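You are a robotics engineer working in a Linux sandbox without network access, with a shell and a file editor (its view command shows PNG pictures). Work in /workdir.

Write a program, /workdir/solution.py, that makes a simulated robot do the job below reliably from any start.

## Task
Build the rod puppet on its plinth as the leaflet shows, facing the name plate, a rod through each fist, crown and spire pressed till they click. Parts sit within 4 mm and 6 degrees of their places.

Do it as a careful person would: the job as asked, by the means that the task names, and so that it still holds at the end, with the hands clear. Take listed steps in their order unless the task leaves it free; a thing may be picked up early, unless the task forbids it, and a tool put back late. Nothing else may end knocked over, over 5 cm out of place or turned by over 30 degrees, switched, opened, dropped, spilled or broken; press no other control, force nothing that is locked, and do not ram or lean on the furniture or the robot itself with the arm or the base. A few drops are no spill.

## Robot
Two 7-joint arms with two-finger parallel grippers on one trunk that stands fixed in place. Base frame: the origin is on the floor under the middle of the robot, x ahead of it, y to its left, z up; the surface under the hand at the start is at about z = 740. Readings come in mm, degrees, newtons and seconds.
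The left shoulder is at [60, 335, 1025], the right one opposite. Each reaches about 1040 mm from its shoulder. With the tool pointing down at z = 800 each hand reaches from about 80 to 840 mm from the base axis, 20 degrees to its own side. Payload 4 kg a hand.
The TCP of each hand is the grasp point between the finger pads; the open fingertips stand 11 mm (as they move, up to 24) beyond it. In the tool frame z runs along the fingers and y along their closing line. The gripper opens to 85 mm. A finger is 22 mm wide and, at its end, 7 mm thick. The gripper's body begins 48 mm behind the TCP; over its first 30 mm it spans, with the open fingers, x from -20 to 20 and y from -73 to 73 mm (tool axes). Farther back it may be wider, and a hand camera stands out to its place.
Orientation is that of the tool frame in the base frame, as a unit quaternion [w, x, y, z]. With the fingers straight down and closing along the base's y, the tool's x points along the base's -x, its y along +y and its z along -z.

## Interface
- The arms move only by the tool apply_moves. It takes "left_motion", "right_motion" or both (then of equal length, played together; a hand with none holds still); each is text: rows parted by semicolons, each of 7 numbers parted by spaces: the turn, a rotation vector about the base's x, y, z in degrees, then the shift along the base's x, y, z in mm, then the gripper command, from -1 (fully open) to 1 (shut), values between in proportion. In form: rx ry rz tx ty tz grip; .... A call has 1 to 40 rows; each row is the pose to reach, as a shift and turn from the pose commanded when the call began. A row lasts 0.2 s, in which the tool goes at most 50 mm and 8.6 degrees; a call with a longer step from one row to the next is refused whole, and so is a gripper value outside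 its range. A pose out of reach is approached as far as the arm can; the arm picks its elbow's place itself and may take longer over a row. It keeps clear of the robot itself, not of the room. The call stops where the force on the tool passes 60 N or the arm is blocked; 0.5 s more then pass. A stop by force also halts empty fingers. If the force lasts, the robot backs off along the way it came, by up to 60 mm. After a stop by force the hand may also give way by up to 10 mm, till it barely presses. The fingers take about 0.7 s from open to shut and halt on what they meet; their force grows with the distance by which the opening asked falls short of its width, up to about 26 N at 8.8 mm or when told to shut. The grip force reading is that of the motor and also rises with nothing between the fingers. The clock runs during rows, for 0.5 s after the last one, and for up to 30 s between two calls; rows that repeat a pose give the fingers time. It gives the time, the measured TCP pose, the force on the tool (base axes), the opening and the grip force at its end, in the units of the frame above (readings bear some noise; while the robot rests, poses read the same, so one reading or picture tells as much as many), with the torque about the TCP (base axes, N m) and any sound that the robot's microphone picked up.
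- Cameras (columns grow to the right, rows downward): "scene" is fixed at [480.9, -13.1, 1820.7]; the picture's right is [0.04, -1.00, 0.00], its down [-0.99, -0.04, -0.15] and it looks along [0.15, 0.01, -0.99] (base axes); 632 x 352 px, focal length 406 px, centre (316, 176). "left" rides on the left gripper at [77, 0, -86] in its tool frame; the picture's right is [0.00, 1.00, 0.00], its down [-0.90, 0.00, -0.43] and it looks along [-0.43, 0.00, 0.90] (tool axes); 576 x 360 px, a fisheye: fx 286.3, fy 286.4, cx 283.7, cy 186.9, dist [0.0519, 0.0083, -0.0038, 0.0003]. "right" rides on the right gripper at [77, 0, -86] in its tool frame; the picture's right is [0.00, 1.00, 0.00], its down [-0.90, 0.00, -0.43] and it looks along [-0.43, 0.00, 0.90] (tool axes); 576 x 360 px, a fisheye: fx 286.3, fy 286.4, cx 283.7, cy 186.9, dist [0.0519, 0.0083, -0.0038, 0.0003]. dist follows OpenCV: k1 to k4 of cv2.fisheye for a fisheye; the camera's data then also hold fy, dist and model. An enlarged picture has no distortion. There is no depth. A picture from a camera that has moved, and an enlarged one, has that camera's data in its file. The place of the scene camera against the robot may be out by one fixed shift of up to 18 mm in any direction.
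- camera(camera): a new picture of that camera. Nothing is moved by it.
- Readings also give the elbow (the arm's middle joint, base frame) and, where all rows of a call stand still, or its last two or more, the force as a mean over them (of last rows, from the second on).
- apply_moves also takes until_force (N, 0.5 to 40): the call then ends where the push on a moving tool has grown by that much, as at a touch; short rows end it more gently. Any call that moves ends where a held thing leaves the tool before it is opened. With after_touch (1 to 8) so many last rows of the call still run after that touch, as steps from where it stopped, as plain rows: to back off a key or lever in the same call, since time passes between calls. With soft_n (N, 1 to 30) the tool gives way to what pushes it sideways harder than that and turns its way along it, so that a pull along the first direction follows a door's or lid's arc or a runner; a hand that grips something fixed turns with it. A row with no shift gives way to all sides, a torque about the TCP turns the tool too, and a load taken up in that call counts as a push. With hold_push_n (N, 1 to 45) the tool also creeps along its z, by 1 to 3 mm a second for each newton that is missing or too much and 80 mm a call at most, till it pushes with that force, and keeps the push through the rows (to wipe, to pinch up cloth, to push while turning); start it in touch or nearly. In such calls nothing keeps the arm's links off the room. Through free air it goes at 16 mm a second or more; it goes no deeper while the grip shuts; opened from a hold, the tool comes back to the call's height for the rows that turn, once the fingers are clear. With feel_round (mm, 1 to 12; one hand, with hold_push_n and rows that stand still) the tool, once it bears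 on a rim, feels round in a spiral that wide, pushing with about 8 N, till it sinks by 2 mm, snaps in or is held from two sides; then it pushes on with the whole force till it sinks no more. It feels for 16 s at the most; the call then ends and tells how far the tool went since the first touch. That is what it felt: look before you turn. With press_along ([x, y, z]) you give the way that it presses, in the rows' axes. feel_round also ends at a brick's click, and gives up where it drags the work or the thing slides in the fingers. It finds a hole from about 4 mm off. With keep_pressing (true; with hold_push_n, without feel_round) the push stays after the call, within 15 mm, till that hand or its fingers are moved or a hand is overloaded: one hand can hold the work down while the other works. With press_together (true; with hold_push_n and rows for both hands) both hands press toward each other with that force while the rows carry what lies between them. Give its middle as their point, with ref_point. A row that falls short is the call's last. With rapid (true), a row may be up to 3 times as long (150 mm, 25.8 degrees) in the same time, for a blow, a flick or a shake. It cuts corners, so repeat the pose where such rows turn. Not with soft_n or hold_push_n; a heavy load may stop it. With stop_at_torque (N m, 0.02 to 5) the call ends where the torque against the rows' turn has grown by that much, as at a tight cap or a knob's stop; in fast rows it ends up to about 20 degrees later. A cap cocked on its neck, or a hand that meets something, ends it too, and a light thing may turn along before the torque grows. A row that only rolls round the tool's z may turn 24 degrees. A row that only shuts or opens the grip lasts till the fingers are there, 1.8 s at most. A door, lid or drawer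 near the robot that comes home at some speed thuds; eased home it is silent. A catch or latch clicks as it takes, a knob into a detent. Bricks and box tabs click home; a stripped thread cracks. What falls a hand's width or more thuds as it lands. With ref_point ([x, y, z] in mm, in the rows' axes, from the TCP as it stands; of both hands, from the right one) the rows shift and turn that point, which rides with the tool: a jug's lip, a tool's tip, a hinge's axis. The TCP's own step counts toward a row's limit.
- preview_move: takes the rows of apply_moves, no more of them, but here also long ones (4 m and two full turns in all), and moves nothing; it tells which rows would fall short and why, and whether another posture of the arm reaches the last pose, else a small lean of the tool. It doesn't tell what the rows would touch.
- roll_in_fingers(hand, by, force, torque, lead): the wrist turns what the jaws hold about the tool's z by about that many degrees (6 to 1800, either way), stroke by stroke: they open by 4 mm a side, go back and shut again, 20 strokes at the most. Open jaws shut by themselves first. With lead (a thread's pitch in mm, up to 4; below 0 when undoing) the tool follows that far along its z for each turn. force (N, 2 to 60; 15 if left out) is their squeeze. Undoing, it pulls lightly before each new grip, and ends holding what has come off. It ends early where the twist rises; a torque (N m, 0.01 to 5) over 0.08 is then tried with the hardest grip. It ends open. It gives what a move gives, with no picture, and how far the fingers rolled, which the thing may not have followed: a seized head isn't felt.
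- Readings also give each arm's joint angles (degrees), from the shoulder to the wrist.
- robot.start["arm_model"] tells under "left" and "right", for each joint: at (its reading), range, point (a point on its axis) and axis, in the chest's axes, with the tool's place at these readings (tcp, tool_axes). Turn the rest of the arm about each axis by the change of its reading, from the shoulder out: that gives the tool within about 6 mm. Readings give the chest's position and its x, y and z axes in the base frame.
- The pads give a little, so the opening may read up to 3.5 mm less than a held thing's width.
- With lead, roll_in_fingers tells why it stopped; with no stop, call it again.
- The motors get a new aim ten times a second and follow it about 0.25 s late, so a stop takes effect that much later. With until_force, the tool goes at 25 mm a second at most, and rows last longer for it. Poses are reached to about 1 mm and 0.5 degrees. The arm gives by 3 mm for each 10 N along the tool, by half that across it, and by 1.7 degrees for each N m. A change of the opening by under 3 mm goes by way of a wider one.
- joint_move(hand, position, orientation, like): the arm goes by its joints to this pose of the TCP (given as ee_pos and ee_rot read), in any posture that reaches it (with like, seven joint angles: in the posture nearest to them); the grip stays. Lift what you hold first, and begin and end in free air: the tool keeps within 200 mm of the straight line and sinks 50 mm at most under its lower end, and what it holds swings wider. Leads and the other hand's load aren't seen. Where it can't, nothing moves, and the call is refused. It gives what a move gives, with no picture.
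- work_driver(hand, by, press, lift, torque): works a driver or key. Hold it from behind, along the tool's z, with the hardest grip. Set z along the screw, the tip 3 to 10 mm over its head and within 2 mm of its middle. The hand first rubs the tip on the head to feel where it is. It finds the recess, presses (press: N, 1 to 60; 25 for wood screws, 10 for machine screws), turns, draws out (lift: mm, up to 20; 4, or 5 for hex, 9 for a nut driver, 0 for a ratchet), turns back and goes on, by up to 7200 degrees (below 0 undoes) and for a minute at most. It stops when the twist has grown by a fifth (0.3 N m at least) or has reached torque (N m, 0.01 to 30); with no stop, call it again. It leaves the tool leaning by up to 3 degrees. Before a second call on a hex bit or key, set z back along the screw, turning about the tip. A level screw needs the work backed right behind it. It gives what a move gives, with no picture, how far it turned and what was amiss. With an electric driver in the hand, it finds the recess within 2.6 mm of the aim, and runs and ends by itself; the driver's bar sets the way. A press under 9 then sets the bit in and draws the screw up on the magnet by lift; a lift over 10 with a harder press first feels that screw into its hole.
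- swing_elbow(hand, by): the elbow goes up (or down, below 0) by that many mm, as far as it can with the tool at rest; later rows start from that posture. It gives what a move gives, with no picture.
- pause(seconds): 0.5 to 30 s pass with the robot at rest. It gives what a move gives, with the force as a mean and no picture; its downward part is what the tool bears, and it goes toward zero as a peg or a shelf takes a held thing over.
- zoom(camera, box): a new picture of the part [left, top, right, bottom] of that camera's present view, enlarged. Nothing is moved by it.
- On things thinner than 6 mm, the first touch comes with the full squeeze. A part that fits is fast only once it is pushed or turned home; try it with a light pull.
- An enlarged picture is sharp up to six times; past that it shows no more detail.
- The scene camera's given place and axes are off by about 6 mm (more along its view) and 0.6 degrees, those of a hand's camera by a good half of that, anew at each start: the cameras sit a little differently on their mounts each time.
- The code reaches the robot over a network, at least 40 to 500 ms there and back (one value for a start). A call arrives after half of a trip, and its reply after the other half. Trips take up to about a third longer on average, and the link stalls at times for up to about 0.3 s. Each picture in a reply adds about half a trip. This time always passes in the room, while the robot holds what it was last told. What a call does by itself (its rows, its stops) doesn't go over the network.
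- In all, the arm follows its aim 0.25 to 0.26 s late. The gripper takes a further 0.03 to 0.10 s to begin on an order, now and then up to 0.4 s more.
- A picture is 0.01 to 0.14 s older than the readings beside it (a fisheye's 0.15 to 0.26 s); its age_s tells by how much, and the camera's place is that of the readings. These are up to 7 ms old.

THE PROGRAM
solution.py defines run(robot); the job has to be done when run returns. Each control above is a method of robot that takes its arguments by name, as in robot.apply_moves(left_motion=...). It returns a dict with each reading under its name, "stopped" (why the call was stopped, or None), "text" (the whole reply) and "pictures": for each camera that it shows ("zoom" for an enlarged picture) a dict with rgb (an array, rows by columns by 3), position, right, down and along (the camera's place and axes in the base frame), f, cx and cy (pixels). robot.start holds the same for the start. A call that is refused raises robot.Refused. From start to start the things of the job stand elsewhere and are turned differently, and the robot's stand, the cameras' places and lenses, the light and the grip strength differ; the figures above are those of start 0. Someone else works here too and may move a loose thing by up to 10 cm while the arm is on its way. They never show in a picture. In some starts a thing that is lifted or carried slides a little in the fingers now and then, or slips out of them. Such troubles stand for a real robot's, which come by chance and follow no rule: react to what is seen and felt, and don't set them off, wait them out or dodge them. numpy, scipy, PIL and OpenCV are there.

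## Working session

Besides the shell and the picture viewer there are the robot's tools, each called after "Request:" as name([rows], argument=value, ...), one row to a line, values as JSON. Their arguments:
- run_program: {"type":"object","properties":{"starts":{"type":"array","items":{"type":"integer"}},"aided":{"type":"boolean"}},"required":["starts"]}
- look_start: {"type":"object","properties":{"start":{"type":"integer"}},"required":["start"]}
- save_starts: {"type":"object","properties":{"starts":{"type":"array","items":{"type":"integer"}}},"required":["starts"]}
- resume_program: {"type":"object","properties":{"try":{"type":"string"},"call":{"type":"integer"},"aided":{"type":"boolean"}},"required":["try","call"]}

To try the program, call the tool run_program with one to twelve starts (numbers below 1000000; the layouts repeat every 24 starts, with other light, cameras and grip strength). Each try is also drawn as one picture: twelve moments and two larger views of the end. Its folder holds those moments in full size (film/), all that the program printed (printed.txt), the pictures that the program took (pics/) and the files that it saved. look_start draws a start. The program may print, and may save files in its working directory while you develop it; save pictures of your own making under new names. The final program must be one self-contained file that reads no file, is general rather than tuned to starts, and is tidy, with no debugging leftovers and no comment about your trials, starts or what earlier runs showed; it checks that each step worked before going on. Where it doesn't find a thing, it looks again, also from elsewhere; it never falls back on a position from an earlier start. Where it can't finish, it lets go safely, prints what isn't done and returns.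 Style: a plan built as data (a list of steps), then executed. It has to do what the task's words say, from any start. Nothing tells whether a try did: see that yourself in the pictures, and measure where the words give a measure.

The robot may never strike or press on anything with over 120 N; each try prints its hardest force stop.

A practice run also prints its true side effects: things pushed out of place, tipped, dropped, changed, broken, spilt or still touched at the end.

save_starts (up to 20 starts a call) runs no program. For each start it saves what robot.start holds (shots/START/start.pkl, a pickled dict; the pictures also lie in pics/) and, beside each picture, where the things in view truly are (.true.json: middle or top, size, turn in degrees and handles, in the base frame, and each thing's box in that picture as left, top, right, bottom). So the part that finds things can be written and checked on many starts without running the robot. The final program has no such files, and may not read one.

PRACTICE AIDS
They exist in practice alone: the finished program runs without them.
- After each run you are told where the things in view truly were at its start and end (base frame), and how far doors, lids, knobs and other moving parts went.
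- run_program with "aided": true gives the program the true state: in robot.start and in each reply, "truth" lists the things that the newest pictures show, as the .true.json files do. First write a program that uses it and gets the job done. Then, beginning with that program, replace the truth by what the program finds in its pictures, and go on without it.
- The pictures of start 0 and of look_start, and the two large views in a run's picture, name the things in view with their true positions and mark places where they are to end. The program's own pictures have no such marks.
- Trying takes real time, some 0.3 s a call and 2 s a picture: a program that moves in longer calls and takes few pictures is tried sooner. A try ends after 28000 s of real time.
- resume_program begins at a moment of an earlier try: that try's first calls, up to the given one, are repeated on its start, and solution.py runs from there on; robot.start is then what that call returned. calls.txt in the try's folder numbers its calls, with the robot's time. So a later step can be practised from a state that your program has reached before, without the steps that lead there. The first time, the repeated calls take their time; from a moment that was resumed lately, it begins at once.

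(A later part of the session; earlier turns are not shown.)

```bash
cd /workdir; cat src/60_scene.py src/65_grasps.py
```

```text
# ------------------------------------------------------------------------------------------- scene

WORK_AREA = np.array([660, -70, 760.0])
UNSEEN = Shape([block(750, -50, 330, 560, TABLE_Z, 990, WOOD), block(1000, -100, 150, 330, TABLE_Z, 1130, WOOD)], cell=15)
FOUND, SEEN_WELL, GONE = 0.45, 0.55, -0.55


def box_round(point, half, height=40):
    return point + np.array(list(itertools.product((-half, half), (-half, half), (-height / 2, height / 2))))


def extent(*bodies, margin=8):
    return np.vstack([place(body.pose, body.shape.cloud) + side * margin for body in bodies for side in (-1, 1)])


def standing(shape):
    """How far a thing that stands upright may be from a first guess."""
    return spread([2 * shape.cell, 2 * shape.cell, 1], [0.3, 0.3, 2])


def overlaps(shape, T, bodies):
    points = place(T, shape.surface[0][:100])
    return any(np.mean(body.distance(points) < 2) > 0.4 for body in bodies)


class Scene:
    """Both hands, and all that their cameras have shown of the things on the table."""

    def __init__(self, robot, parts):
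        self.parts = parts
        self.plinth, self.leaflet = Body("plinth", PLINTH), Body("leaflet", LEAFLET)
        self.trays = [Body("limb tray", LIMB_TRAY), Body("body tray", BODY_TRAY)]
        self.unseen = Body("what hasn't been seen", UNSEEN, np.eye(4))
        self.things = [self.plinth, self.leaflet, *self.trays, *parts]
        self.built, self.table, self.surveys = [], None, 0
        self.hands = [Hand(robot, side, self.things + [self.unseen]) for side in ("left", "right")]
        self.hands[0].other, self.hands[1].other = self.hands[::-1]

    @property
    def known(self):
        return [b for b in self.things if b.pose is not None]

    @property
    def loose(self):
        return [b for b in self.known if b in self.parts and b not in self.built + [hand.load for hand in self.hands]]

    def pictures(self, *boxes):
        """New views from both hands, enlarged to hold each of these sets of points."""
        self.hands[0].rest()
        return [view for box in boxes for hand in self.hands if (view := hand.camera.view(box))]

    def riders(self, tray):
        """The parts that a tray carries."""
        return [b for b in self.loose if b.centre[2] > TABLE_Z + TRAY_HEIGHT + 3
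                and np.all(abs(place(inv(tray.pose), b.centre))[:2] < tray.shape.high[:2])]

    def locate(self, spreads, views):
        """Fits bodies to views, and notes how the loads among them sit in the fingers."""
        fits = fit(spreads, views, self.known, play=1.5)
        for hand in self.hands:
            if hand.load in spreads:
                hand.hold = inv(hand.tool) @ hand.load.pose
        return fits

    def seek_load(self, hand, views):
        """Finds a load anew that may have slid down between the pads, or swung about them."""
        part, (tcp, closing) = hand.load, hand.tool[:3, [3, 1]].T
        down = closing * closing[2] - Z
        seeds = [shifted(turned(part.pose, closing * turn, tcp), down * drop)
                 for drop in (0, 10, 20, 30) for turn in (0, -18, 18, -36, 36)]
        root = spread([4, 1, 4], [2, 6, 2], hand.tool[:3, :3], part.centre - tcp)
        others, rng, scored = [b for b in self.known if b is not part], np.random.default_rng(0), []
        for seed in seeds:
            trial = Body(part.name, part.shape, seed)
            change, score = coarse_fit([trial], views, [trial, *others], root, rng)
            scored.append((score, nudged(seed, change, trial.centre)))
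        evidence = Evidence(views, others, self.table)
        poses = [T for _, T in sorted(scored, key=lambda pair: -pair[0])[:3]]
        stayed, moved = (evidence.weigh(part, some, root / 2, 1.5) for some in ([part.pose], poses))
        if moved.quality > stayed.quality + 0.02:
            part.pose, hand.hold = moved.pose, inv(hand.tool) @ moved.pose

    def missed(self, views, bodies):
        """Those of the bodies whose places these views show empty."""
        def gone(body):
            evidence = Evidence(showing(views, body), [b for b in self.known if b is not body])
            trial = Body(body.name, body.shape, body.pose)
            return (evidence.agreement(body.shape, body.pose[None])[0] < GONE
                    and fit({trial: standing(body.shape)}, evidence.views, evidence.known)[trial].match < 0.7)

        return [body for body in bodies if gone(body)]

    def park(self, hand, avoid=None):
        """Takes a hand up to its own side of the table."""
        poses = hand.viewpoints(WORK_AREA + 330 * hand.chain.outward * Y,
                                heading(np.array([-12, 10, -35]) * hand.chain.outward, -52), [440, 520])
        hand.go(poses[:, None], margin=20, avoid=avoid)

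    def go(self, hand, ways, costs, margin=4.0, avoid=None):
        """Takes a hand to the start of the cheapest way; a free other hand makes room if need be."""
        try:
            return hand.go(ways, costs, margin, avoid)
        except NoWay:
            if hand.other.load:
                raise
        self.park(hand.other)
        return hand.go(ways, costs, margin, avoid)

    @staticmethod
    def _pictures(hand, *boxes):
        hand.rest()
        return [view for box in boxes if (view := hand.camera.view(box))]

    def _visit(self, hand, point, azimuth, elevation, *boxes, distance=440):
        """Views from about this direction, whole (None) or enlarged; none if it is out of reach."""
        azimuth, elevation = azimuth * hand.chain.outward + 17 * math.sin(2 * self.surveys), elevation + self.surveys
        turns = np.array([0, -10, 10, -25, 25])
        poses = hand.viewpoints(point, heading(azimuth + turns, elevation), [distance, distance + 40])
        try:
            hand.go(poses[:, None], np.repeat(abs(turns) / 25, len(poses) // len(turns)), margin=10)
        except NoWay:
            return []
        return self._pictures(hand, *boxes)

    def survey(self, seats_in_use=()):
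        """Looks at the whole table, from other places each time, and finds every loose thing anew."""
        middle, views = box_round(WORK_AREA, 170), []
        sides = {hand: WORK_AREA + 300 * hand.chain.outward * Y for hand in self.hands}
        for hand in self.hands:
            views += self._visit(hand, sides[hand], -12, -52, None)
        for hand in self.hands:
            views += self._visit(hand, WORK_AREA, -60, -55, None, middle)
            views += self._visit(hand, WORK_AREA, 0, -84, None, middle, box_round(sides[hand], 170))
            views += self._visit(hand, WORK_AREA, 5, -48, None, middle)
            views += self._visit(hand, sides[hand], -12, -52, box_round(sides[hand], 190))
        self.surveys += 1
        if self.table is None:
            for hand in self.hands:
                hand.camera.balance(views)
            self.table = Evidence(views, []).table_sides()
        loose = [part for part in self.parts if part not in self.built and all(part is not h.load for h in self.hands)]
        seen_before = [(b.shape, b.pose) for b in self.known]
        seats = {part: inv(self.plinth.pose) @ part.pose for part in self.built}
        for body in (self.plinth, self.leaflet, *self.trays, *loose, *seats):
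            body.pose = None
        self._find([self.plinth], views, seen_before, 4 if self.unseen.pose is not None else 0.5)
        if self.plinth.pose is None:
            raise Lost("the plinth wasn't found")
        for part, seat in seats.items():
            part.pose = self.plinth.pose @ seat
        if self.unseen.pose is not None:
            self._calibrate(views, (4, 1.5))
        self._find([self.leaflet, *self.trays], views, seen_before)
        for tray in self.trays:
            if tray.pose is not None and any(HOMES.get(part.shape, [None])[0] is tray.shape for part in loose):
                hand = max(self.hands, key=lambda h: h.chain.outward * tray.centre[1])
                for azimuth, elevation in ((0, -80), (30, -55), (-45, -55)):
                    views += self._visit(hand, tray.centre, azimuth, elevation, box_round(tray.centre, 150))
        homes = [(shape, tray.pose @ pose(home)) for shape, (holder, places) in HOMES.items() for home in places
                 for tray in self.trays if tray.shape is holder and tray.pose is not None]
        self._find(loose, views, seen_before + homes + [(shape, self.plinth.pose @ seat) for shape, seat in seats_in_use])
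        if self.unseen.pose is not None and all(b.pose is not None for b in (self.leaflet, *self.trays)):
            self.unseen.pose = None
            self._calibrate(views + self._close_ups(), (2.5, 1))

    def _close_ups(self):
        """Near views of the plinth from both hands, each turned another way."""
        views, top = [], place(self.plinth.pose, PLINTH.cloud)
        for hand in self.hands:
            point = self.plinth.pose[:3, 3]
            views += self._visit(hand, point, 0, -82, top, distance=210)
            with contextlib.suppress(NoWay):
                hand.go(turned(hand.tool, np.outer([100, -100, 70, -70], Z), point)[:, None], [0, 0, 2, 2], margin=15)
                views += self._pictures(hand, top)
            views += self._visit(hand, point, -45, -50, top, distance=220)
            self.park(hand)
        return views

    def _find(self, bodies, views, expected, play=0.5):
        """Finds bodies, the large ones first: where they are expected, else standing anywhere, else lying anyhow."""
        for searching in (False, True):
            for body in sorted(bodies, key=lambda b: -b.shape.bulk):
                hints = [T for shape, T in expected if shape is body.shape and not overlaps(shape, T, self.known)]
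                if body.pose is not None or not (searching or hints):
                    continue
                evidence = Evidence(views, self.known, self.table)
                best = evidence.weigh(body, hints, standing(body.shape), play)
                if searching:
                    best = max(best, self._seek_standing(evidence, body, play))
                    if body in self.parts and not best.sure:
                        best = max(best, self._seek_lying(evidence, body, hints))
                if best.sure or searching and best.quality > FOUND:
                    body.pose = best.pose

    def _seek_standing(self, evidence, body, play):
        shape = body.shape
        poses = evidence.climb(shape, evidence.guesses(shape, True), UPRIGHT)
        if body is self.plinth or body in self.trays:
            poses = [*poses[:2], *(turned(T, Z * 180, place(T, shape.centre)) for T in poses[:1])]
        best = evidence.weigh(body, poses, standing(shape), play)
        if body not in self.parts:
            best = evidence.polish(body, best, standing(shape), play)
        if best.quality and (body is self.plinth or body in self.trays):
            either = best.pose, turned(best.pose, Z * 180, place(best.pose, shape.centre))
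            best = evidence.weigh(body, [max(either, key=lambda T: self._rightness(evidence, shape, T, play))],
                                  standing(shape), play)
        return best

    @staticmethod
    def _rightness(evidence, shape, T, play):
        """How well a board is turned: the plinth shows it by its holes and plate, a tray by its load."""
        board = Body("", shape, T)
        if shape is PLINTH:
            return fit({board: standing(shape)}, showing(evidence.views, board), evidence.known, play)[board].match
        return sum(evidence.agreement(part, T @ pose(places)).sum() for part, (tray, places) in HOMES.items() if tray is shape)

    @staticmethod
    def _seek_lying(evidence, body, hints):
        poses = [T for seeds in (evidence.guesses(body.shape, False), np.reshape(hints, (-1, 4, 4)))
                 for T in evidence.climb(body.shape, seeds, ANY_WAY)]
        return evidence.polish(body, evidence.weigh(body, poses, spread(2, 5)), spread(1.5, 4))

    def _calibrate(self, views, doubts):
        """Corrects the cameras' places so that all views agree on the plinth."""
        others = [b for b in self.known if b is not self.plinth]
        for doubt in doubts:
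            sightings = []
            for view in showing(views, self.plinth):
                alone = Body("plinth", PLINTH, self.plinth.pose)
                found = fit({alone: spread([doubt] * 3, [doubt / 4] * 3)}, [view], others)[alone]
                sightings.append((view, alone.pose, found))
            calibrate(self.plinth, sightings)
            for view in views:
                view.pose = view.given @ view.camera.correction

# ------------------------------------------------------------------------------------------ grasps

FINGER_PLAY, BACK_OFF, LIFT = 10.0, 65.0, 65.0


def across(point, direction, cost=0.0):
    """A place to pinch a part along one direction."""
    return np.array(point, float), [direction], cost


def around(point, axis, cost=0.0):
    """A place to pinch a part along any direction square to an axis."""
    axis = unit(axis)
    return np.array(point, float), rot(np.outer(np.arange(0, 180, 30), axis)) @ (Z if axis[1] else Y), cost


PINCHES = {
    CENTRE_ROD: [across((0, 0, z), Y, cost) for z, cost in ((200, 0), (160, 0), (112, 0), (70, 1))],
    HAND_ROD: [across((0, 0, z), Y, cost) for z, cost in ((189, 0), (150, 1), (110, 1))],
    SKIRT: [across((0, 0, z), Y) for z in (80, 55, 30)],
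    BELT: [across((0, 0, 7), Y), across((0, 0, 9.5), Y), across((14, 0, 7), Z, 1)],
    COLLAR: [*(across((0, 0, z), Y) for z in (5, 7, 9.3)), across((9, 0, 5), Z, 2)],
    TORSO: [across((0, 0, 47), X, 0.5), around((0, 0, 6), Z, 0.5), across((0, 0, 45), Y), across((0, 29, 33), X, 1),
            across((22, 0, 44), Y, 1.5), across((-22, 0, 44), Y, 1.5)],
    WING: [across((0, 0, -8), X, 4), *(across((x, 0, z), Y) for x, z in ((0, 72), (27, 48), (-27, 48), (0, 45)))],
    HEAD: [around((0, 0, 44), Z), around((0, 0, 6), Z, 1), around((0, 0, 62), Z, 2)],
    UPPER_ARM: [around((2, 0, 4.4), X), around((13, 0, 3.4), X), around((22.2, 0, -14), Z, 0.5),
                around((25.5, 0, -28), (-5.5, 0, 21), 0.5), around((44, 0, -38), Z, 0.5), across((44, 0, -38), Z, 1),
                across((0, 0, -9), Y, 2)],
    FOREARM: [around((0, -20, 6.5), Y), around((0, 0, 6.5), Z), around((0, -50, 6.5), Z, 0.5),
              across((0, -50, 6.5), Z, 1)],
    CROWN: [across((0, 0, 4), Y), across((0, 0, 15), Y, 0.5), across((0, 0, 34), Y, 3)],
    SPIRE: [across((0, 0, 5), Y), across((0, 0, 7), Y), across((0, 0, 9.3), Y), across((0, 0, 17), Y, 3)],
    BODY_TRAY: [around((85, 42, 48), Z)],
    LIMB_TRAY: [around((x, 62, 45), Z) for x in (-85, -20)] + [around((38, y, 58), Z) for y in (45, -35)],
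}


def backed(tools, distances):
    """For each tool pose, the poses so far back along the fingers."""
    return tools[..., None, :, :] @ pose(np.outer(distances, -Z))


def raised(tools, heights):
    return pose(np.outer(heights, Z)) @ tools[..., None, :, :]


def finger_room(ways, openings, bodies, bounded=True):
    """The least clearance of the gripper along each way, a row of tool poses."""
    openings, free = np.broadcast_to(np.rint(np.minimum(openings, 85)), len(ways)), np.full(len(ways), 10.0)
    for k in range(ways.shape[1]):
        for opening in np.unique(openings[free > 0]):
            rows = np.flatnonzero((openings == opening) & (free > 0))
            free[rows] = np.minimum(free[rows], clearance(moved(ways[rows, k], gripper(opening)), bodies, 10.0, bounded))
    return free


@lru_cache(maxsize=None)
def grasps(shape):
    """Tool poses in a part's frame at which the pads meet it face to face, their openings and costs."""
    skin, found = np.vstack([shape.surface[0][:3000], shape.edges[0]]), []
    for site, closings, cost in PINCHES[shape]:
        points = skin[norm(skin - site, axis=1) < 50] - site
        for closing in closings:
            frames = rot(np.outer(np.arange(0, 360, 15), closing)) @ axes_from(closing, X if closing[2] > 0.9 else Z)
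            frames = frames[..., [1, 2, 0]]
            x, y, z = np.moveaxis(points @ frames, -1, 0)
            weight = (shape.surface[0].mean(0) - site) @ frames
            for depth, side in ((3, 0), (5, 0), (11, 0), (19, 0), (6, 6), (6, -6)):
                pads = np.array([(abs(x - side) < 11 + k) & (abs(z - depth + 18.5) < 18.5 + k) for k in (-3.5, 0, 2)])
                reach = np.array([np.where(pads, way, -99).max(-1) for way in (y, -y)])
                under, high, low = pads[1], reach[0, 1], -reach[1, 1]
                slope = (np.diff(reach, axis=1) / [[3.5], [2]]).max((0, 1))
                contacts = under & np.array([y > high[:, None] - 0.4, y < low[:, None] + 0.4])
                spots = np.array([np.sum(contacts * v, -1) / (contacts.sum(-1) + 1e-9) for v in (x, z)])
                off, (aside, ahead) = norm(spots[:, 0] - spots[:, 1], axis=0), spots.mean(1)
                costs = (cost + off / 3 + 3 * slope + abs(aside - side) / 8 + np.clip(9 - depth + ahead, 0, None) / 4
                         + np.hypot(weight[:, 0] - aside, weight[:, 2] - ahead) / 60)
                for k in np.flatnonzero((off < 3) & (slope < 0.45) & (high - low > 4) & (high - low < 78)):
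                    tcp = site + frames[k] @ [side, (high[k] + low[k]) / 2, depth - finger_end(high[k] - low[k])]
                    found += [(pose(tcp, frames[k] * flip), high[k] - low[k], costs[k]) for flip in ([1, 1, 1], [-1, -1, 1])]
    tools, widths, costs = map(np.array, zip(*found))
    own = [Body("", shape, np.eye(4))]
    clear = finger_room(backed(tools, [0, 10, 25]), widths + FINGER_PLAY, own, False) > 1.5
    return tools[clear], widths[clear], costs[clear]


def spins(shape):
    """The turns that leave a shape as it is."""
    return pose(rotation=rot(np.outer(np.arange(0, 360, 15 if shape.round else 360), Z)))


def way_costs(hand, ways, carrying, backing, widths, bodies):
    """What it costs a hand to follow each way.  The fingers are shut on the part while it makes the
    moves 'carrying' from the way's middle pose, and a little open while it makes those in 'backing'."""
    wrists = ways[..., :3, 3] - WRIST_TO_TCP * ways[..., :3, 2]
    rows = np.flatnonzero(np.all((norm(wrists - hand.chain.shoulder, axis=-1) < UPPER_LINK + LOWER_LINK - 8)
                                 & (wrists[..., 2] > TABLE_Z + 60), 1))
    free = finger_room(raised(ways[rows, 1], carrying), widths[rows], bodies)
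    rows, free = rows[free > 1], free[free > 1]
    free = np.minimum(free, finger_room(backed(ways[rows, 1], backing), widths[rows] + FINGER_PLAY, bodies))
    rows, free = rows[free > 1], free[free > 1]
    costs = np.full(len(ways), np.inf)
    for some in np.array_split(np.arange(len(rows)), len(rows) // 500 + 1):
        if len(some):
            costs[rows[some]] = hand.efforts(ways[rows[some]])[0].min(1) + 4 * np.clip(1 - free[some] / 6, 0, 1) ** 2
    return costs


def pick_ways(hand, part, lift, tools, widths, bodies):
    """For each grasp and each of the part's spins: the way to pick the part up, and its cost."""
    at = (part.pose @ spins(part.shape) @ tools[:, None]).reshape(-1, 4, 4)
    ways = np.stack([backed(at, [BACK_OFF])[:, 0], at, shifted(at, lift * Z)], 1)
    costs = way_costs(hand, ways, [0, 8, 20, 40], [0, 8, 20, 40, BACK_OFF], np.repeat(widths, len(at) // len(tools)),
                      [b for b in bodies if b is not part])
    return ways.reshape(len(tools), -1, 3, 4, 4), costs.reshape(len(tools), -1)


def place_ways(hand, shape, seat, rise, tools, widths, bodies):
    """For each grasp and each of the part's spins: the way to lower it onto its seat, and its cost."""
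    at = (seat @ spins(shape) @ tools[:, None]).reshape(-1, 4, 4)
    ways = np.stack([shifted(at, rise * Z), at, backed(at, [BACK_OFF])[:, 0]], 1)
    costs = way_costs(hand, ways, np.linspace(-1, rise, int(rise / 15) + 2), [0, 8, 20, 40, BACK_OFF],
                      np.repeat(widths, len(at) // len(tools)), bodies)
    return ways.reshape(len(tools), -1, 3, 4, 4), costs.reshape(len(tools), -1)


def shortlist(tools, costs, most):
    """The cheapest grasps that differ clearly from each other."""
    order, best = np.argsort(costs)[:np.isfinite(costs).sum()], []
    while len(order) and len(best) < most:
        best.append(order[0])
        order = order[norm(tools[order, :3] / [0.45, 0.45, 0.45, 7] - tools[order[0], :3] / [0.45, 0.45, 0.45, 7],
                           axis=(1, 2)) > 1]
    return np.array(best, int)


def sharing_costs(tool, width, tools, widths, least=4):
    """What it costs to take a part by each of these grasps while another hand holds it."""
    giver = np.vstack([moved(tool, gripper(round(width))),
                       moved(backed(tool, [0, 15]), gripper(round(min(85, width + FINGER_PLAY)))).reshape(-1, 4)])
    free = np.array([apart(moved(backed(T, [0, 15, 40]), gripper(round(min(85, w + FINGER_PLAY)))), giver).min()
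                     if np.dot(T[:3, 2], tool[:3, 2]) < 0.35 else 0 for T, w in zip(tools, widths)])
    return np.where(free > least, 3 * np.clip(1 - free / 20, 0, 1) ** 2 + tools[:, :3, 2] @ tool[:3, 2] + 1, np.inf)
```

```bash
cd /workdir; sed -n 1,250p src/95_work.py
```

```text
# -------------------------------------------------------------------------------------------- work

HOVER, CLOSE, NEAR, ENTRY = 38.0, 12.0, 5.0, 6.0
HANDOVER_COST, ATTEMPTS = 6.0, 7
TOUCH, CLICK_FORCES = 4.0, (15, 25, 38)
SIGHTLINES = heading(np.arange(-120, 121, 20)[:, None], [-15, -30, -45, -60]).reshape(-1, 3)
MEETING_SPOTS = [(540, 0, 1060), (520, 110, 1000), (520, -110, 1000), (560, 0, 1150)]
TRAY_MOVES = np.array(list(itertools.product((0, -25, -50, -75, -100, -125, 25), (0, -30, 30, -60, 60), (0, -14, 14, -28, 28))))
TAPS = [(0, 0, 0), (0, 0, 0), (1.4, 0, 0), (-1.4, 0, 0), (0, 1.4, 0), (0, -1.4, 0)]


def in_hand(hand, scale=1.0):
    """How far a load may sit otherwise in the fingers than it is thought to."""
    arm = hand.load.centre - hand.tool[:3, 3]
    return scale * spread([2.5, 1.2, 2.5], np.array([4, 5, 4]) * min(1, 60 / (norm(arm) + 1)), hand.tool[:3, :3], arm)


def offset(shape, T, seat):
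    """How far a part at this pose is from a seat, in mm and degrees."""
    turn = angle(T[:3, 2], seat[:3, 2]) if shape.round else gap(T, seat)[1]
    return norm(place(T, shape.centre) - place(seat, shape.centre)), turn


class Builder:
    """Carries out the steps of the plan."""

    def __init__(self, robot):
        self.robot = robot
        self.scene = Scene(robot, [Body(step.name, step.shape) for step in PLAN])
        self.hands, self.plinth = self.scene.hands, self.scene.plinth
        self.bodies = {body.name: body for body in self.scene.things}
        self.rng = np.random.default_rng(0)
        self.doubts, self.tray_homes = 0, {}

    def seat(self, step):
        return self.plinth.pose @ step.seat

    def others(self, *bodies):
        return [b for b in self.scene.known if b not in bodies]

    def varied(self, costs):
        """The costs, shaken the more the oftener the present step has gone wrong."""
        return costs + min(self.doubts, 3) * self.rng.random(np.shape(costs))

    # Choosing hands and grasps

    def placings(self, step, hand, tools, widths):
        return place_ways(hand, step.shape, self.seat(step), step.rise + HOVER, tools, widths,
                          self.others(self.bodies[step.name]))

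    def takings(self, step, hand, most=60):
        """The best grasps with which a hand could fit a part: tool poses, openings and costs."""
        tools, widths, costs = grasps(step.shape)
        costs = costs + self.placings(step, hand, tools, widths)[1].min(1)
        turns = spins(step.shape)[::3]
        best = np.repeat(shortlist(tools, costs, most // min(len(turns), 4)), len(turns))
        return np.tile(turns, (len(best) // len(turns), 1, 1)) @ tools[best], widths[best], costs[best]

    def lift(self, step, part):
        """How far a part has to be raised to come free."""
        return max(LIFT, step.rise + HOVER) if norm((part.pose - self.seat(step))[:2, 3]) < 10 else LIFT

    def pickings(self, step):
        """The hand and the part with which a step goes best; the ways to pick it, their openings and costs."""
        tools, widths, own = grasps(step.shape)
        parts = [p for p in self.scene.loose if p.shape is step.shape]
        if not parts:
            raise Lost(f"the {step.name} wasn't found")
        offers = []
        for part, hand in itertools.product(parts, self.hands):
            ways, costs = pick_ways(hand, part, self.lift(step, part), tools, widths, self.scene.known)
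            rows = np.flatnonzero(np.isfinite(costs.min(1)))
            if len(rows):
                onward = self.placings(step, hand, tools[rows], widths[rows])[1].min(1)
                offers.append((hand, part, rows, ways[rows], costs[rows] + self.varied(own[rows, None]), onward))
        direct = min([np.min(costs.min(1) + onward) for *_, costs, onward in offers], default=0)
        takings = {}
        for hand, _, rows, _, costs, onward in offers:
            if costs.min() + HANDOVER_COST + 3 < direct:
                if hand not in takings:
                    takings[hand] = self.takings(step, hand.other)
                for i in shortlist(tools[rows], costs.min(1), 25):
                    shared = sharing_costs(tools[rows[i]], widths[rows[i]], *takings[hand][:2]) + takings[hand][2]
                    onward[i] = min(onward[i], HANDOVER_COST + shared.min(initial=np.inf), 60)
        offers = [(hand, part, ways.reshape(-1, 3, 4, 4), np.repeat(widths[rows], ways.shape[1]),
                   (costs + onward[:, None]).ravel()) for hand, part, rows, ways, costs, onward in offers]
        if not any(np.isfinite(offer[-1]).any() for offer in offers):
            raise NoWay(f"no hand can pick up the {step.name}")
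        return min(offers, key=lambda offer: offer[-1].min())

    # The second hand as an eye

    @staticmethod
    def best_way(hand, ways, costs):
        """The number of the way that a hand would take, and its spheres along it."""
        for best, _, spheres in hand.choices(ways, costs, 2.0):
            return best, spheres
        raise NoWay(f"the {hand.side} hand finds no clear way")

    def watch(self, hand, sights, spheres, rival, rivalry=3.0):
        """Puts a hand clear of the other's spheres along its way, where its camera has a good view of
        some bodies, each given with a point that matters, across the view of a rival eye."""
        focus = np.mean([point for _, point in sights], 0)
        busy = spheres.reshape(-1, 4) + [0, 0, 0, 45]
        solids = self.others(hand.other.load, *(body for body, _ in sights))
        patches = []
        for body, point in sights:
            points, normals = place(body.pose, body.shape.surface[0][:1500]), body.shape.surface[1][:1500]
            near = np.argsort(norm(points - point, axis=1))[:300:5]
            patches.append((points[near], normals[near] @ body.pose[:3, :3].T))

        def blindness(eye):
            cost = rivalry * abs(unit(focus - rival) @ unit(focus - eye))
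            for points, normals in patches:
                facing = np.sum(normals * unit(eye - points), 1) > 0.2
                cost += 6 * np.mean(np.r_[hidden((points + 3 * normals)[facing], eye, solids, spheres[0]), 1])
            return cost + abs(angle(eye - focus, Z) - 60) / 25 + norm(focus - eye) / 250

        poses = hand.viewpoints(focus, SIGHTLINES, [330, 430])
        costs = np.repeat(self.varied([blindness(eye) for eye in (poses @ hand.camera.mount)[::12, :3, 3]]), 12)
        eye, sight = hand.camera.pose[:3, 3], hand.camera.pose[:3, :3] @ rot(X * 14) @ Z
        if angle(focus - eye, sight) < 17 and apart(hand.spheres(), busy) > 0 and not self.doubts:
            poses, costs = np.concatenate([poses, hand.tool[None]]), np.r_[costs, blindness(eye) - 1.5]
        hand.open()
        try:
            self.scene.go(hand, poses[:, None], costs, 15, busy)
        except NoWay:
            self.scene.park(hand, busy)

    # Taking hold

    def grip(self, hand, part, grasp, width):
        """From a little way back, closes the fingers on a part."""
        way = backed(part.pose @ grasp, [40, 20, 8, 0])
        if finger_room(way[None], width + FINGER_PLAY, self.others(part))[0] < 0:
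            raise Trouble(f"the fingers have no room at the {part.name}")
        hand.slide(way[0], width + FINGER_PLAY, step=12, settle=3)
        hand.slide(way[2], step=4, settle=0, until_force=5)
        hand.slide(shifted(way[3], (hand.aim - hand.tool)[:3, 3]), step=2, until_force=5)
        if gap(hand.tool, way[3])[0] > 3:
            hand.slide(way[0], step=8)
            raise Lost(f"the fingers met something on their way to the {part.name}")
        hand.slide(opening=0)
        if not max(width - 5, EMPTY) < hand.width < width + 3:
            hand.slide(opening=max(width, hand.width) + FINGER_PLAY, settle=3)
            hand.slide(way[0], step=8)
            raise Lost(f"the fingers didn't close on the {part.name}")
        hand.load, hand.hold = part, inv(hand.tool) @ part.pose

    def take(self, hand, thing, ways, widths, costs):
        """Goes the cheapest of the ways to a thing, looks at it from close by and grips it."""
        hand.open()
        best, spheres = self.best_way(hand, ways, costs)
        site = ways[best, 1, :3, 3]
        self.watch(hand.other, [(thing, site)], spheres, (ways[best, 0] @ hand.camera.mount)[:3, 3])
        near = [b for b in self.scene.loose if norm((b.centre - site)[:2]) < 230]
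        if near and not self.doubts:
            for body in self.scene.missed(self.scene.pictures(extent(*near)), near):
                raise Lost(f"the {body.name} isn't where it was")
        best = self.scene.go(hand, ways, costs)
        grasp, views = inv(thing.pose) @ ways[best, 1], self.scene.pictures(extent(thing, margin=12))
        if (self.scene.locate({thing: spread([2.5, 2.5, 1.5], [2, 2, 3])}, views)[thing].match < SEEN_WELL
                or self.scene.missed(views, [thing])):
            thing.pose = None
            raise Lost(f"the {thing.name} isn't where it was")
        self.grip(hand, thing, grasp, widths[best])

    def pick(self, step):
        """Picks up a part for the step, and tells which hand has it."""
        try:
            hand, found, *ways = self.pickings(step)
        except NoWay:
            self.make_room(step)
            hand, found, *ways = self.pickings(step)
        part = self.bodies[step.name]
        part.pose, found.pose = found.pose, part.pose
        lift = self.lift(step, part)
        self.take(hand, part, *ways)
        hand.slide(shifted(hand.aim, lift * Z), step=6)
        return hand

    # Sliding a tray

    def make_room(self, step):
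        """Slides a tray as little as will let a hand get at a part that stands on it or lies by it."""
        tools, widths, own = grasps(step.shape)
        rows = shortlist(tools, own, 90)
        tools, widths = tools[rows], widths[rows]
        onward = {hand: own[rows] + np.minimum(self.placings(step, hand, tools, widths)[1].min(1), 2 * HANDOVER_COST)
                  for hand in self.hands}
        offers = []
        for part, tray in itertools.product(self.scene.loose, self.scene.trays):
            if part.shape is not step.shape or tray.pose is None or tray.distance(part.centre) > 70:
                continue
            cargo = [tray, *self.scene.riders(tray)]
            for x, y, turn in TRAY_MOVES[1:]:
                move, cost = shifted(turned(np.eye(4), Z * turn, tray.centre), [x, y, 0]), math.hypot(x, y) / 25 + abs(turn) / 14
                if cost + 4 < min((offer[0] for offer in offers), default=np.inf) and self.slides_freely(cargo, move):
                    after = {b: Body(b.name, b.shape, move @ b.pose) if b in cargo else b for b in self.scene.known}
                    cost += self.varied(min(np.min(pick_ways(hand, after[part], LIFT, tools, widths, list(after.values()))[1]
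                                                   .min(1) + onward[hand]) for hand in self.hands))
                    offers += [(cost, tray, move @ tray.pose)] * bool(np.isfinite(cost))
        for _, tray, target in sorted(offers, key=lambda offer: offer[0])[:6]:
            with contextlib.suppress(NoWay):
                self.tray_homes.setdefault(tray, tray.pose)
                return self.slide_tray(tray, target)
        raise Lost(f"no hand can get at the {step.name}")

    def slides_freely(self, cargo, move):
        """Whether a tray and what it carries stay on the table and come no nearer than 8 mm to anything."""
        points, tray = np.vstack([place(body.pose, body.shape.cloud[::2]) for body in cargo]), cargo[0].pose
        way = place(between(tray, move @ tray, [0, 0.25, 0.5, 0.75, 1]) @ inv(tray), points)
        free = clearance(way, self.others(*cargo), 8.0, False)
        return free[1:].min() >= free[0] and Evidence([], [], self.scene.table).overhang(way[-1]).max() < 0

    def slide_tray(self, tray, target):
        """Slides a tray by one of its posts to this pose."""
        cargo, (tools, widths, own) = [tray, *self.scene.riders(tray)], grasps(tray.shape)
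        there, back = (np.stack([backed(T, [BACK_OFF])[:, 0], T, U], 1) for T, U in itertools.permutations([tray.pose @ tools, target @ tools]))
        costs = {hand: self.varied(own) + way_costs(hand, there, [0], [0, 8, 20, 40, BACK_OFF], widths, self.others(tray))
                 + way_costs(hand, back, [0], [0, 8, 20, 40, BACK_OFF], widths, self.others(*cargo)) for hand in self.hands}
        hand = min(costs, key=lambda h: costs[h].min())
        seats = {body: inv(tray.pose) @ body.pose for body in cargo[1:]}
        self.take(hand, tray, there, widths, costs[hand])
        hand.carry(shifted(target, Z * (tray.pose[2, 3] - target[2, 3] + 0.5)), step=3, until_force=15)
        hand.let_go()
        for body, seat in seats.items():
            body.pose = tray.pose @ seat
        evidence = Evidence(self.scene.pictures(extent(*cargo, margin=25)), self.others(*cargo), self.scene.table)
        found = evidence.polish(tray, evidence.weigh(tray, [tray.pose], standing(tray.shape), 1.5), standing(tray.shape), 1.5)
        if found.quality < FOUND:
            raise Lost(f"the {tray.name} can't be made out")
        for body, seat in {**seats, tray: np.eye(4)}.items():
            body.pose = found.pose @ seat

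    def put_trays_back(self):
        for tray, home in self.tray_homes.items():
            if tray.pose is not None and np.any(np.greater(gap(tray.pose, home), (28, 16))):
                if self.slides_freely([tray, *self.scene.riders(tray)], home @ inv(tray.pose)):
                    self.slide_tray(tray, home)

    def hand_over(self, step, giver):
        """Passes the part to the other hand in a grasp with which that can fit it."""
        taker, part = giver.other, giver.load
        tools, widths, costs = self.takings(step, taker)
        costs = self.varied(costs + sharing_costs(inv(giver.hold), giver.width, tools, widths))
        rows = np.argsort(costs)[:min(10, np.isfinite(costs).sum())]
        if not len(rows):
            raise Stuck(f"neither hand can fit the {step.name} as it is held")
```

```bash
cd /workdir; sed -n 251,500p src/95_work.py; cat dev/tail.py dev/build.sh
```

```text
        tools, widths, costs = tools[rows], widths[rows], costs[rows]
        pointings = heading(-giver.chain.outward * np.array([[20], [45], [70], [95]]), [10, -15, -40, -65]).reshape(-1, 1, 3)
        turns = axes_from(pointings, np.cross(pointings, Z)) @ rot(Z * np.arange(0, 360, 30.0)[:, None])
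        gives = backed(pose(np.reshape(MEETING_SPOTS, (-1, 1, 3)), turns.reshape(-1, 3, 3)).reshape(-1, 4, 4), [0, BACK_OFF])
        effort = giver.efforts(gives)[0].min(1)
        gives = gives[np.argsort(effort)[:300]]
        takes = backed(gives[:, :1] @ giver.hold @ tools, [BACK_OFF, 0])
        totals = np.array([taker.efforts(ways)[0].min(1) for ways in takes]) + costs
        totals[clearance(moved(takes[:, :, 0], gripper(85)), self.others(part)) < 15] = np.inf
        busy = self.best_way(giver, gives, totals.min(1))[1].reshape(-1, 4) + [0, 0, 0, 35]
        taker.open()
        if apart(taker.spheres(), busy) < 0:
            self.scene.park(taker, busy)
        meeting = giver.go(gives, totals.min(1), 25)
        best = taker.go(takes[meeting, :, :1], totals[meeting], 3)
        views = self.scene.pictures(extent(part, margin=22))
        self.scene.seek_load(giver, views)
        if self.scene.locate({part: in_hand(giver)}, views)[part].match < SEEN_WELL:
            raise Trouble(f"the {step.name} can't be made out in the fingers")
        if np.isinf(sharing_costs(inv(giver.hold), giver.width, tools[[best]], widths[[best]], 1)[0]):
            raise Trouble(f"the {step.name} has slid in the fingers")
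        self.grip(taker, part, tools[best], widths[best])
        giver.let_go()
        return taker

    def set_down(self, hand):
        """Lays the load on a free spot of the table."""
        part, shape = hand.load, hand.load.shape
        spots = SPOTS[::5, ::5].reshape(-1, 3) + Z * (TABLE_Z + 10)
        spots = spots[Evidence([], [], self.scene.table).overhang(spots) < -shape.radius - 40]
        spots = spots[clearance(spots[:, None], self.others(part), 200.0, False) > shape.radius + 25]
        if not len(spots):
            raise NoWay(f"there is no room to lay the {part.name} down")
        turns = rot(Z * self.rng.uniform(0, 360, (1500, 1))) @ np.tile(rests(shape), (5, 1, 1))
        places = spots[self.rng.integers(len(spots), size=len(turns))] - turns @ shape.centre
        places[:, 2] = TABLE_Z - (turns[:, 2] @ shape.cloud.T).min(1)
        at = pose(places, turns) @ inv(hand.hold)
        ways = np.stack([shifted(at, 45 * Z), at, backed(at, [BACK_OFF])[:, 0]], 1)
        costs = way_costs(hand, ways, [0, 20], [0, 20, BACK_OFF], np.full(len(ways), hand.width), self.others(part))
        self.scene.park(hand.other, hand.spheres())
        best = hand.go(ways, costs)
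        hand.slide(shifted(ways[best, 1], 12 * Z), step=4, until_force=TOUCH)
        hand.slide(shifted(hand.aim, -20 * Z), step=1, until_force=TOUCH)
        hand.let_go()

    # Fitting a part

    def entry(self, step, mate):
        """The pose at which the part's tip just meets its mate as that stands now."""
        met = mate.pose @ inv(SEATS[mate.name]) @ shifted(step.seat, step.through[mate.name] * Z)
        spun = self.bodies[step.name].pose if step.shape.round else self.seat(step)
        return met if step.tenon else pose(met[:3, 3], rot(swing(spun[:3, 2], Z)) @ spun[:3, :3])

    def goal(self, step, mate):
        """The pose at which the part sits in its mate, with the mate drawn straight as far as it is loose."""
        T, seat = self.entry(step, mate) @ pose(-step.through[mate.name] * Z), self.seat(step)
        if step.tenon:
            return turned(T, Z * rotvec(seat[:3, :3] @ T[:3, :3].T)[2], mate.pose[:3, 3])
        return T if step.clicks else shifted(T, (seat - T)[:3, 3] * [1, 1, 0])

    def sight(self, step, hand, mate, scale, earlier=()):
        """Measures the load against its mate.  Gives the views and the doubt that is left, in mm."""
        part, gate = hand.load, place(self.entry(step, mate), step.tip)
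        views = [*earlier, *self.scene.pictures(extent(part, mate, self.plinth),
                                                np.vstack([box_round(p, 32, 70) for p in (gate, place(part.pose, step.tip))]))]
        if scale >= 1:
            self.scene.seek_load(hand, views)
        spreads = {part: in_hand(hand, scale), mate: scale * spread([2, 2, 1.5], [1.5, 1.5, 3]),
                   self.plinth: spread(1.5 * scale, [0.1, 0.1, 0.5 * scale])}
        fits = self.scene.locate(spreads, views)
        for body in (part, mate):
            if fits[body].match < SEEN_WELL and fits[body].length > 30:
                raise (Trouble if body is part else Lost)(f"the {body.name} can't be made out")
        errors = fits[part].errors_at(place(part.pose, step.tip)) - fits[mate].errors_at(gate)
        return views, norm(errors[:2], 2)

    def line_up(self, step, hand, mate, twice):
        """Brings the load's tip close over the place where it enters the mate."""
        for scale, height in ((1, CLOSE), (0.6, NEAR), (0.4, NEAR), (0.4, NEAR)):
            views, doubt = self.sight(step, hand, mate, scale)
            wanted = self.entry(step, mate) @ pose(height * Z)
            miss, turn = place(wanted, step.tip) - place(hand.load.pose, step.tip), gap(wanted, hand.load.pose)[1]
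            if norm(miss[:2]) < 2 and abs(miss[2]) < 15 and turn < 2:
                break
            if turn > 6 and np.isinf(self.placings(step, hand, inv(hand.hold)[None], [hand.width])[1].min()):
                raise Trouble(f"the {step.name} has turned in the fingers")
            hand.carry(wanted, step=3, until_force=TOUCH)
        if doubt > 0.45 or twice:
            sights = [(body, place(self.entry(step, mate), step.tip)) for body in (hand.load, mate)]
            with contextlib.suppress(NoWay):
                self.watch(hand.other, sights, hand.spheres(loaded=False)[None], hand.other.camera.pose[:3, 3], 9)
                self.sight(step, hand, mate, 0.7, views)
        hand.carry(self.entry(step, mate) @ pose(NEAR * Z), step=2, until_force=TOUCH)

    def lower(self, hand, target, step, idle, slack=1.0):
        """Lowers the load to a pose, giving way to what pushes it aside.  Tells whether it came within
        the slack of it, and by how much it gave way."""
        give = np.zeros(3)
        for _ in range(6):
            stopped = hand.carry(shifted(target, give), step=step, until_force=TOUCH)["stopped"]
            if not stopped or hand.load.pose[2, 3] - target[2, 3] < slack:
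                return True, give
            hand.rest()
            side = (hand.force - idle) * [1, 1, 0]
            if norm(side) < 1 or norm(give) > 4:
                break
            give = give + unit(side) * np.clip(0.2 * norm(side), 0.6, 1.5)
            hand.slide(shifted(hand.aim, 0.5 * Z + unit(side) * 0.6), step=1)
            step = min(step, 2)
        return False, give

    def enter(self, step, hand, mate):
        """Gets the load's tip into the mate; gives the force on the free hand and how far it was led aside."""
        for attempt, tap in enumerate(np.array(TAPS)):
            if attempt < 2:
                self.line_up(step, hand, mate, attempt == 1)
            entry = shifted(self.entry(step, mate), tap)
            hand.carry(entry @ pose(2 * Z), step=1, until_force=TOUCH)
            hand.rest()
            idle, depth = hand.force, 4 if step.clicks else ENTRY
            done, give = self.lower(hand, entry @ pose(-depth * Z), 0.7, idle)
            if done:
                return idle, tap + give
            hand.carry(entry @ pose(NEAR * Z), step=2)
        raise Trouble(f"the {step.name} doesn't go into the {mate.name}")

    def press(self, step, hand, goal):
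        """Presses the load home till it clicks."""
        for force in CLICK_FORCES:
            reply = hand.carry(shifted(goal, -(3 + 0.3 * force) * Z), step=0.8, until_force=force)
            hand.slide(pose(hand.tool[:3, 3] + 2 * Z, hand.aim[:3, :3]), step=2)
            if "click" in reply["text"]:
                return
        raise Trouble(f"the {step.name} didn't click")

    def insert(self, step, hand):
        """Lowers the load from over its seat, through all its mates, until it rests."""
        heights = [rise + CLOSE for rise in step.through.values()][1:] + [0]
        for name, height in zip(step.through, heights):
            mate = self.bodies[name]
            idle, give = self.enter(step, hand, mate)
            goal = shifted(self.goal(step, mate), give * (name == "plinth" or step.tenon or step.clicks))
            if step.clicks:
                return self.press(step, hand, goal)
            if hand.load.pose[2, 3] - goal[2, 3] > height + 12:
                done, give = self.lower(hand, shifted(goal, (height or 7) * Z), 4, idle, 5)
                goal = shifted(goal, give)
        self.lower(hand, shifted(goal, -4 * Z), 0.7, idle, 5)
        if hand.load.pose[2, 3] - goal[2, 3] > 3:
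            self.sight(step, hand, mate, 1)
            if hand.load.pose[2, 3] - self.goal(step, mate)[2, 3] > 3:
                raise Trouble(f"the {step.name} sticks above its seat")

    def fit_part(self, step, hand):
        """Carries the load to the puppet, fits it and lets go."""
        part = hand.load
        ways, costs = (v[0] for v in self.placings(step, hand, inv(hand.hold)[None], [hand.width]))
        best, spheres = self.best_way(hand, ways, costs := self.varied(costs))
        there = Body(part.name, part.shape, ways[best, 0] @ hand.hold)
        sights = [(there, place(there.pose, step.tip))]
        sights += [(self.bodies[name], place(self.seat(step), step.tip + rise * Z)) for name, rise in step.through.items()]
        self.watch(hand.other, sights, spheres[:, :len(hand.spheres(loaded=False))], (ways[best, 0] @ hand.camera.mount)[:3, 3])
        top = ways[self.scene.go(hand, ways, costs), 0, 2, 3]
        try:
            self.insert(step, hand)
        except Trouble:
            if hand.load:
                hand.slide(shifted(hand.aim, Z * max(top - hand.aim[2, 3], 0)), step=5, until_force=10)
            else:
                hand.slide(opening=30, settle=2)
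                hand.slide(backed(hand.aim, [BACK_OFF])[0], step=5, until_force=8)
            raise
        hand.let_go()

    def sits(self, step, tolerance=(3.5, 5)):
        """Whether a part stands within tolerance of its seat."""
        part = self.bodies[step.name]
        return part.pose is not None and np.all(np.less(offset(step.shape, part.pose, self.seat(step)), tolerance))

    def check(self, step):
        """Looks whether the part that was let go sits in its place."""
        part, mate = self.bodies[step.name], self.bodies[next(iter(step.through))]
        views = self.scene.pictures(extent(part, mate, self.plinth), extent(part, margin=20))
        spreads = {part: spread(1.5, [2, 2, 2]), mate: spread(1.5, [1, 1, 2.5]), self.plinth: spread(1.5, [0.1, 0.1, 0.5])}
        if self.scene.locate(spreads, views)[part].match < SEEN_WELL or not self.sits(step, (7, 9)):
            raise Lost(f"the {step.name} doesn't sit in its place")

    def attempt(self, step):
        hand = next((h for h in self.hands if h.load), None) or self.pick(step)
        for _ in range(2):
            if self.placings(step, hand, inv(hand.hold)[None], [hand.width])[1].min() < 14 + 3 * self.doubts:
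                break
            hand = self.hand_over(step, hand)
        self.fit_part(step, hand)
        self.check(step)

    def carry_out(self, step):
        """Does one step; after a trouble it looks again and tries another way."""
        lost, stuck = self.plinth.pose is None, False
        for self.doubts in range(ATTEMPTS):
            try:
                for hand in self.hands:
                    if hand.load and (stuck or self.doubts == 4):
                        self.set_down(hand)
                        lost = True
                    hand.open()
                if lost:
                    self.scene.survey([(step.shape, step.seat)])
                    if self.sits(step, (7, 9)) and not step.clicks and not any(h.load for h in self.hands):
                        break
                lost = stuck = False
                self.attempt(step)
                break
            except (Trouble, self.robot.Refused) as trouble:
                print(f"{step.name}: {trouble}")
                lost, stuck = lost or isinstance(trouble, Lost), isinstance(trouble, Stuck)
        else:
            raise Trouble(f"the {step.name} couldn't be fitted")
        self.scene.built.append(self.bodies[step.name])
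        with contextlib.suppress(Trouble, self.robot.Refused):
            self.put_trays_back()

    def stand_clear(self):
        """Lays down what is still held and takes both hands away."""
        for hand in sorted(self.hands, key=lambda h: h.load is None):
            with contextlib.suppress(Trouble, self.robot.Refused):
                if hand.load:
                    self.set_down(hand)
                self.scene.park(hand)


def run(robot):
    builder = Builder(robot)
    try:
        for step in PLAN:
            builder.carry_out(step)
    except Trouble as trouble:
        print(f"Stopped, as {trouble}.  Not done:", ", ".join(step.name for step in PLAN[len(builder.scene.built):]))
    builder.stand_clear()

# ---------------------------------------------------------------- development tail (not in the final program)
import pickle, time, os, json, resource, traceback
np.set_printoptions(suppress=True, linewidth=200, precision=2)
TRUE_NAMES = {'puppet plinth': PLINTH, 'centre rod': CENTRE_ROD, 'carved skirt': SKIRT, 'carved belt': BELT, 'painted torso': TORSO, 'gilt back wing': WING, 'gilt collar': COLLAR, 'white-faced head': HEAD, 'upper arm': UPPER_ARM, 'forearm': FOREARM, 'hand rod': HAND_ROD, 'gilt crown': CROWN, 'crown spire': SPIRE}
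class Spy:
    def __init__(s, robot):
        s._r = robot; s.start = robot.start; s.Refused = robot.Refused; s.log = open('log.txt', 'w'); s.n = 0; s.t = 0; s.last_truth = None; s.t0 = time.time()
    def note(s, *a):
        print('   #', *a, file=s.log, flush=True)
    def __getattr__(s, name):
        f = getattr(s._r, name)
        def g(**k):
            d = {a: (v if not a.endswith('motion') else f"{v.count(';')+1}r " + ' '.join(f'{float(x):.1f}' for x in v.split(';')[-1].split())) if a not in ('position', 'like', 'orientation') else np.round(v, 0 if a != 'orientation' else 2).tolist() for a, v in k.items()}
            try: r = f(**k)
            except s.Refused as e:
                s.n += 1
                print('REFUSED', name, *d.values(), e, file=s.log, flush=True); raise
            s.n += 1; s.t = r.get('time_s', s.t)
            side = k.get('hand') or next((a[:-7] for a in k if a.endswith('motion')), None)
            out = {a[len(side) + 1:]: r[a] for a in r if side and a in (side + '_ee_pos', side + '_force', side + '_width')}
            if name == 'pause': out = {a: r[a] for a in ('left_force', 'right_force')}
            if name == 'joint_move': out['dq'] = round(abs(np.array(r[side + '_joint angles']) - k['like']).max())
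            extra = {a: r[a] for a in r if not a.startswith(('left_', 'right_', 'chest')) and 'joints allow' not in a and a not in ('text', 'pictures', 'time_s', 'truth') and r[a]}
            print(s.n, f'{s.t:.0f}s', name, (side or '')[:1].upper() if name == 'apply_moves' else '', *d.values(), '->', *out.values(), extra or '', file=s.log, flush=True)
            if any(w in r['text'] for w in ('click', 'thud', 'crack')) and not extra: s.note('TEXT', r['text'][-300:])
            if r.get('truth'):
                t = r['truth']; s.last_truth = t['things'] if isinstance(t, dict) else t
            return r
        return g
def pack(v, **extra):
    p = dict(v.lens); p['rgb'] = cv2.imencode('.png', v.rgb)[1]
    return dict(picture=p, camera=v.camera.hand.side, screens=v.screens.astype('f4'), correction=v.camera.correction, **extra)
def against_truth(robot, b):
    near = [x for x in robot.last_truth or [] if TRUE_NAMES.get(x['name']) is b.shape]
    if not near or b.pose is None: return ''
    x = min(near, key=lambda x: norm(b.centre - x['centre']))
    yaw = '' if b.shape.round else f" yaw{wrap(np.degrees(np.arctan2(b.pose[1, 0], b.pose[0, 0])) - x['yaw']):+.0f}"
    return f"E={np.round(b.centre - x['centre'], 1)}{yaw} tilt {angle(b.pose[:3, 2], Z):.0f}/{x['tilt']}"
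def instrument(robot):
    os.makedirs('looks', exist_ok=True); count = [0]
    locate = Scene.locate
    def spy_locate(scene, spreads, views):
        before = {b.name: b.pose for b in scene.known}
        out = locate(scene, spreads, views); count[0] += 1
        pickle.dump(dict(views=[pack(v) for v in views], before=before, spreads={b.name: r for b, r in spreads.items()}, tools={h.side: h.tool for h in scene.hands}, loads={h.side: h.load and h.load.name for h in scene.hands}, after={b.name: b.pose for b in spreads}, truth=robot.last_truth), open(f'looks/{count[0]:03}.pkl', 'wb'))
        for b, f in out.items():
            if b.name != 'plinth' or f.match < .7 or norm(b.centre - place(before[b.name], b.shape.centre)) > 1:
                robot.note(f"look {count[0]}: {b.name} m={f.match:.2f} L={f.length:.0f} d={np.round(b.centre - place(before[b.name], b.shape.centre), 1)} r={np.round(rotvec(b.pose[:3, :3] @ before[b.name][:3, :3].T), 1)}", against_truth(robot, b))
        return out
    Scene.locate = spy_locate
    missed = Scene.missed
    def spy_missed(scene, views, bodies):
        out = missed(scene, views, bodies)
        if out:
            count[0] += 1
            pickle.dump(dict(views=[pack(v) for v in views], before={b.name: b.pose for b in scene.known}, truth=robot.last_truth), open(f'looks/{count[0]:03}.pkl', 'wb'))
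            robot.note(f'look {count[0]}: MISSED', [(b.name, against_truth(robot, b)) for b in out])
        return out
    Scene.missed = spy_missed
    pictures = Scene._pictures; visits = []
    def visit(*a):
        V = pictures(*a); visits.append([pack(v) for v in V]); return V
    Scene._pictures = staticmethod(visit)
    survey = Scene.survey
    def spy_survey(scene, *a, **k):
        visits.clear()
        try: return survey(scene, *a, **k)
        finally:
            pickle.dump(dict(visits=visits, truth=robot.last_truth, after={b.name: b.pose for b in scene.things}), open(f'visits{scene.surveys if scene.surveys > 1 else ""}.pkl', 'wb')); visits.clear()
            robot.note('surveyed; missing:', [b.name for b in scene.things if b.pose is None])
    Scene.survey = spy_survey
    seek = Scene.seek_load
    def spy_seek(scene, hand, views):
        T = hand.load.pose; seek(scene, hand, views)
        if hand.load.pose is not T: robot.note('SLID', np.round(hand.load.centre - place(T, hand.load.shape.centre), 1), round(gap(T, hand.load.pose)[1]), 'deg')
    Scene.seek_load = spy_seek
    def traced(cls, name):
        plain = getattr(cls, name)
        def g(self, *a, **k):
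            c = time.process_time(); robot.note('>', name, *[getattr(x, 'side', None) or x.name for x in a if hasattr(x, 'side') or hasattr(x, 'name')])
            try: out = plain(self, *a, **k)
            except Exception as e:
                if not getattr(e, 'noted', 0): robot.note('!!', name, type(e).__name__, e); e.noted = 1
                raise
            finally:
                if time.process_time() - c > 4: robot.note('<', name, f'cpu {time.process_time() - c:.0f}')
            if name == 'sight': robot.note(f'doubt {out[1]:.2f}')
            return out
        setattr(cls, name, g)
    for name in ('pickings', 'watch', 'grip', 'hand_over', 'set_down', 'sight', 'enter', 'press', 'fit_part', 'check', 'inspect', 'make_room', 'slide_tray'):
        if hasattr(Builder, name): traced(Builder, name)
    grip = Builder.grip
    def spy_grip(self, hand, part, grasp, width, *a, **k):
        robot.note(f'grasp at {grasp[:3, 3].round(0)} z={grasp[:3, 2]} y={grasp[:3, 1]} w={width:.1f}; world z={(part.pose @ grasp)[:3, 2]}')
        return grip(self, hand, part, grasp, width, *a, **k)
    Builder.grip = spy_grip
    carry_out = Builder.carry_out
    def spy_carry_out(self, step):
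        sc = self.scene
        state = dict(n=robot.n, start={k: robot.start[k] for k in robot.start if k != 'truth'}, poses={b.name: b.pose for b in sc.things + [sc.unseen]}, built=[b.name for b in sc.built], table=sc.table, surveys=sc.surveys, tray_homes={t.name: T for t, T in self.tray_homes.items()},
                     hands=[dict(aim=h.aim, opening=h.opening, correction=h.camera.correction, colour_table=h.camera.colour_table, extra=getattr(h, 'dev_state', None)) for h in sc.hands])
        pickle.dump(state, open(f'state_{PLAN.index(step):02}.pkl', 'wb'))
        robot.note(f'===== {PLAN.index(step)} {step.name}  call {robot.n} sim {robot.t:.0f} real {time.time() - robot.t0:.0f} cpu {time.process_time():.0f} mem {resource.getrusage(0).ru_maxrss // 1024}')
        if PLAN.index(step) >= DEV.get('stop', 99): raise Trouble('dev stop')
        return carry_out(self, step)
    Builder.carry_out = spy_carry_out
DEV = json.load(open('/workdir/dev/dev.json')) if os.path.exists('/workdir/dev/dev.json') else {}
ATTEMPTS = DEV.get('attempts', ATTEMPTS)
_plain_run = run
def run(robot):
    resumed = robot.start.get('time_s', 0) > 0
    robot = Spy(robot); instrument(robot)
    try:
        if resumed:
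            state = pickle.load(open(DEV['state'], 'rb')); now = robot.start; robot.start = state['start']; robot.n = state['n']
            init = Builder.__init__
            def restored(self, r):
                init(self, r); sc = self.scene
                for b in sc.things + [sc.unseen]: b.pose = state['poses'][b.name]
                sc.built = [self.bodies[n] for n in state['built']]; sc.table = state['table']; sc.surveys = state['surveys']; self.tray_homes = {self.bodies[n]: T for n, T in state.get('tray_homes', {}).items()}
                for h, d in zip(sc.hands, state['hands']):
                    h.aim, h.opening, h.camera.correction, h.camera.colour_table = d['aim'], d['opening'], d['correction'], d['colour_table']
                sc.hands[0].rest()
            Builder.__init__ = restored
            inner = Builder.carry_out
            Builder.carry_out = lambda self, step: None if step.name in state['built'] and self.bodies[step.name] in self.scene.built else inner(self, step)
        _plain_run(robot)
    except Exception:
        robot.note(traceback.format_exc()); print(traceback.format_exc()[-600:])
    robot.note(f'===== end call {robot.n} sim {robot.t:.0f} real {time.time() - robot.t0:.0f} cpu {time.process_time():.0f} mem {resource.getrusage(0).ru_maxrss // 1024}')
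#!/bin/bash
# usage: dev/build.sh [tail.py ...]
cd /workdir; cat src/*.py "$@" > solution.py; python3 -m py_compile solution.py && wc -l solution.py
```

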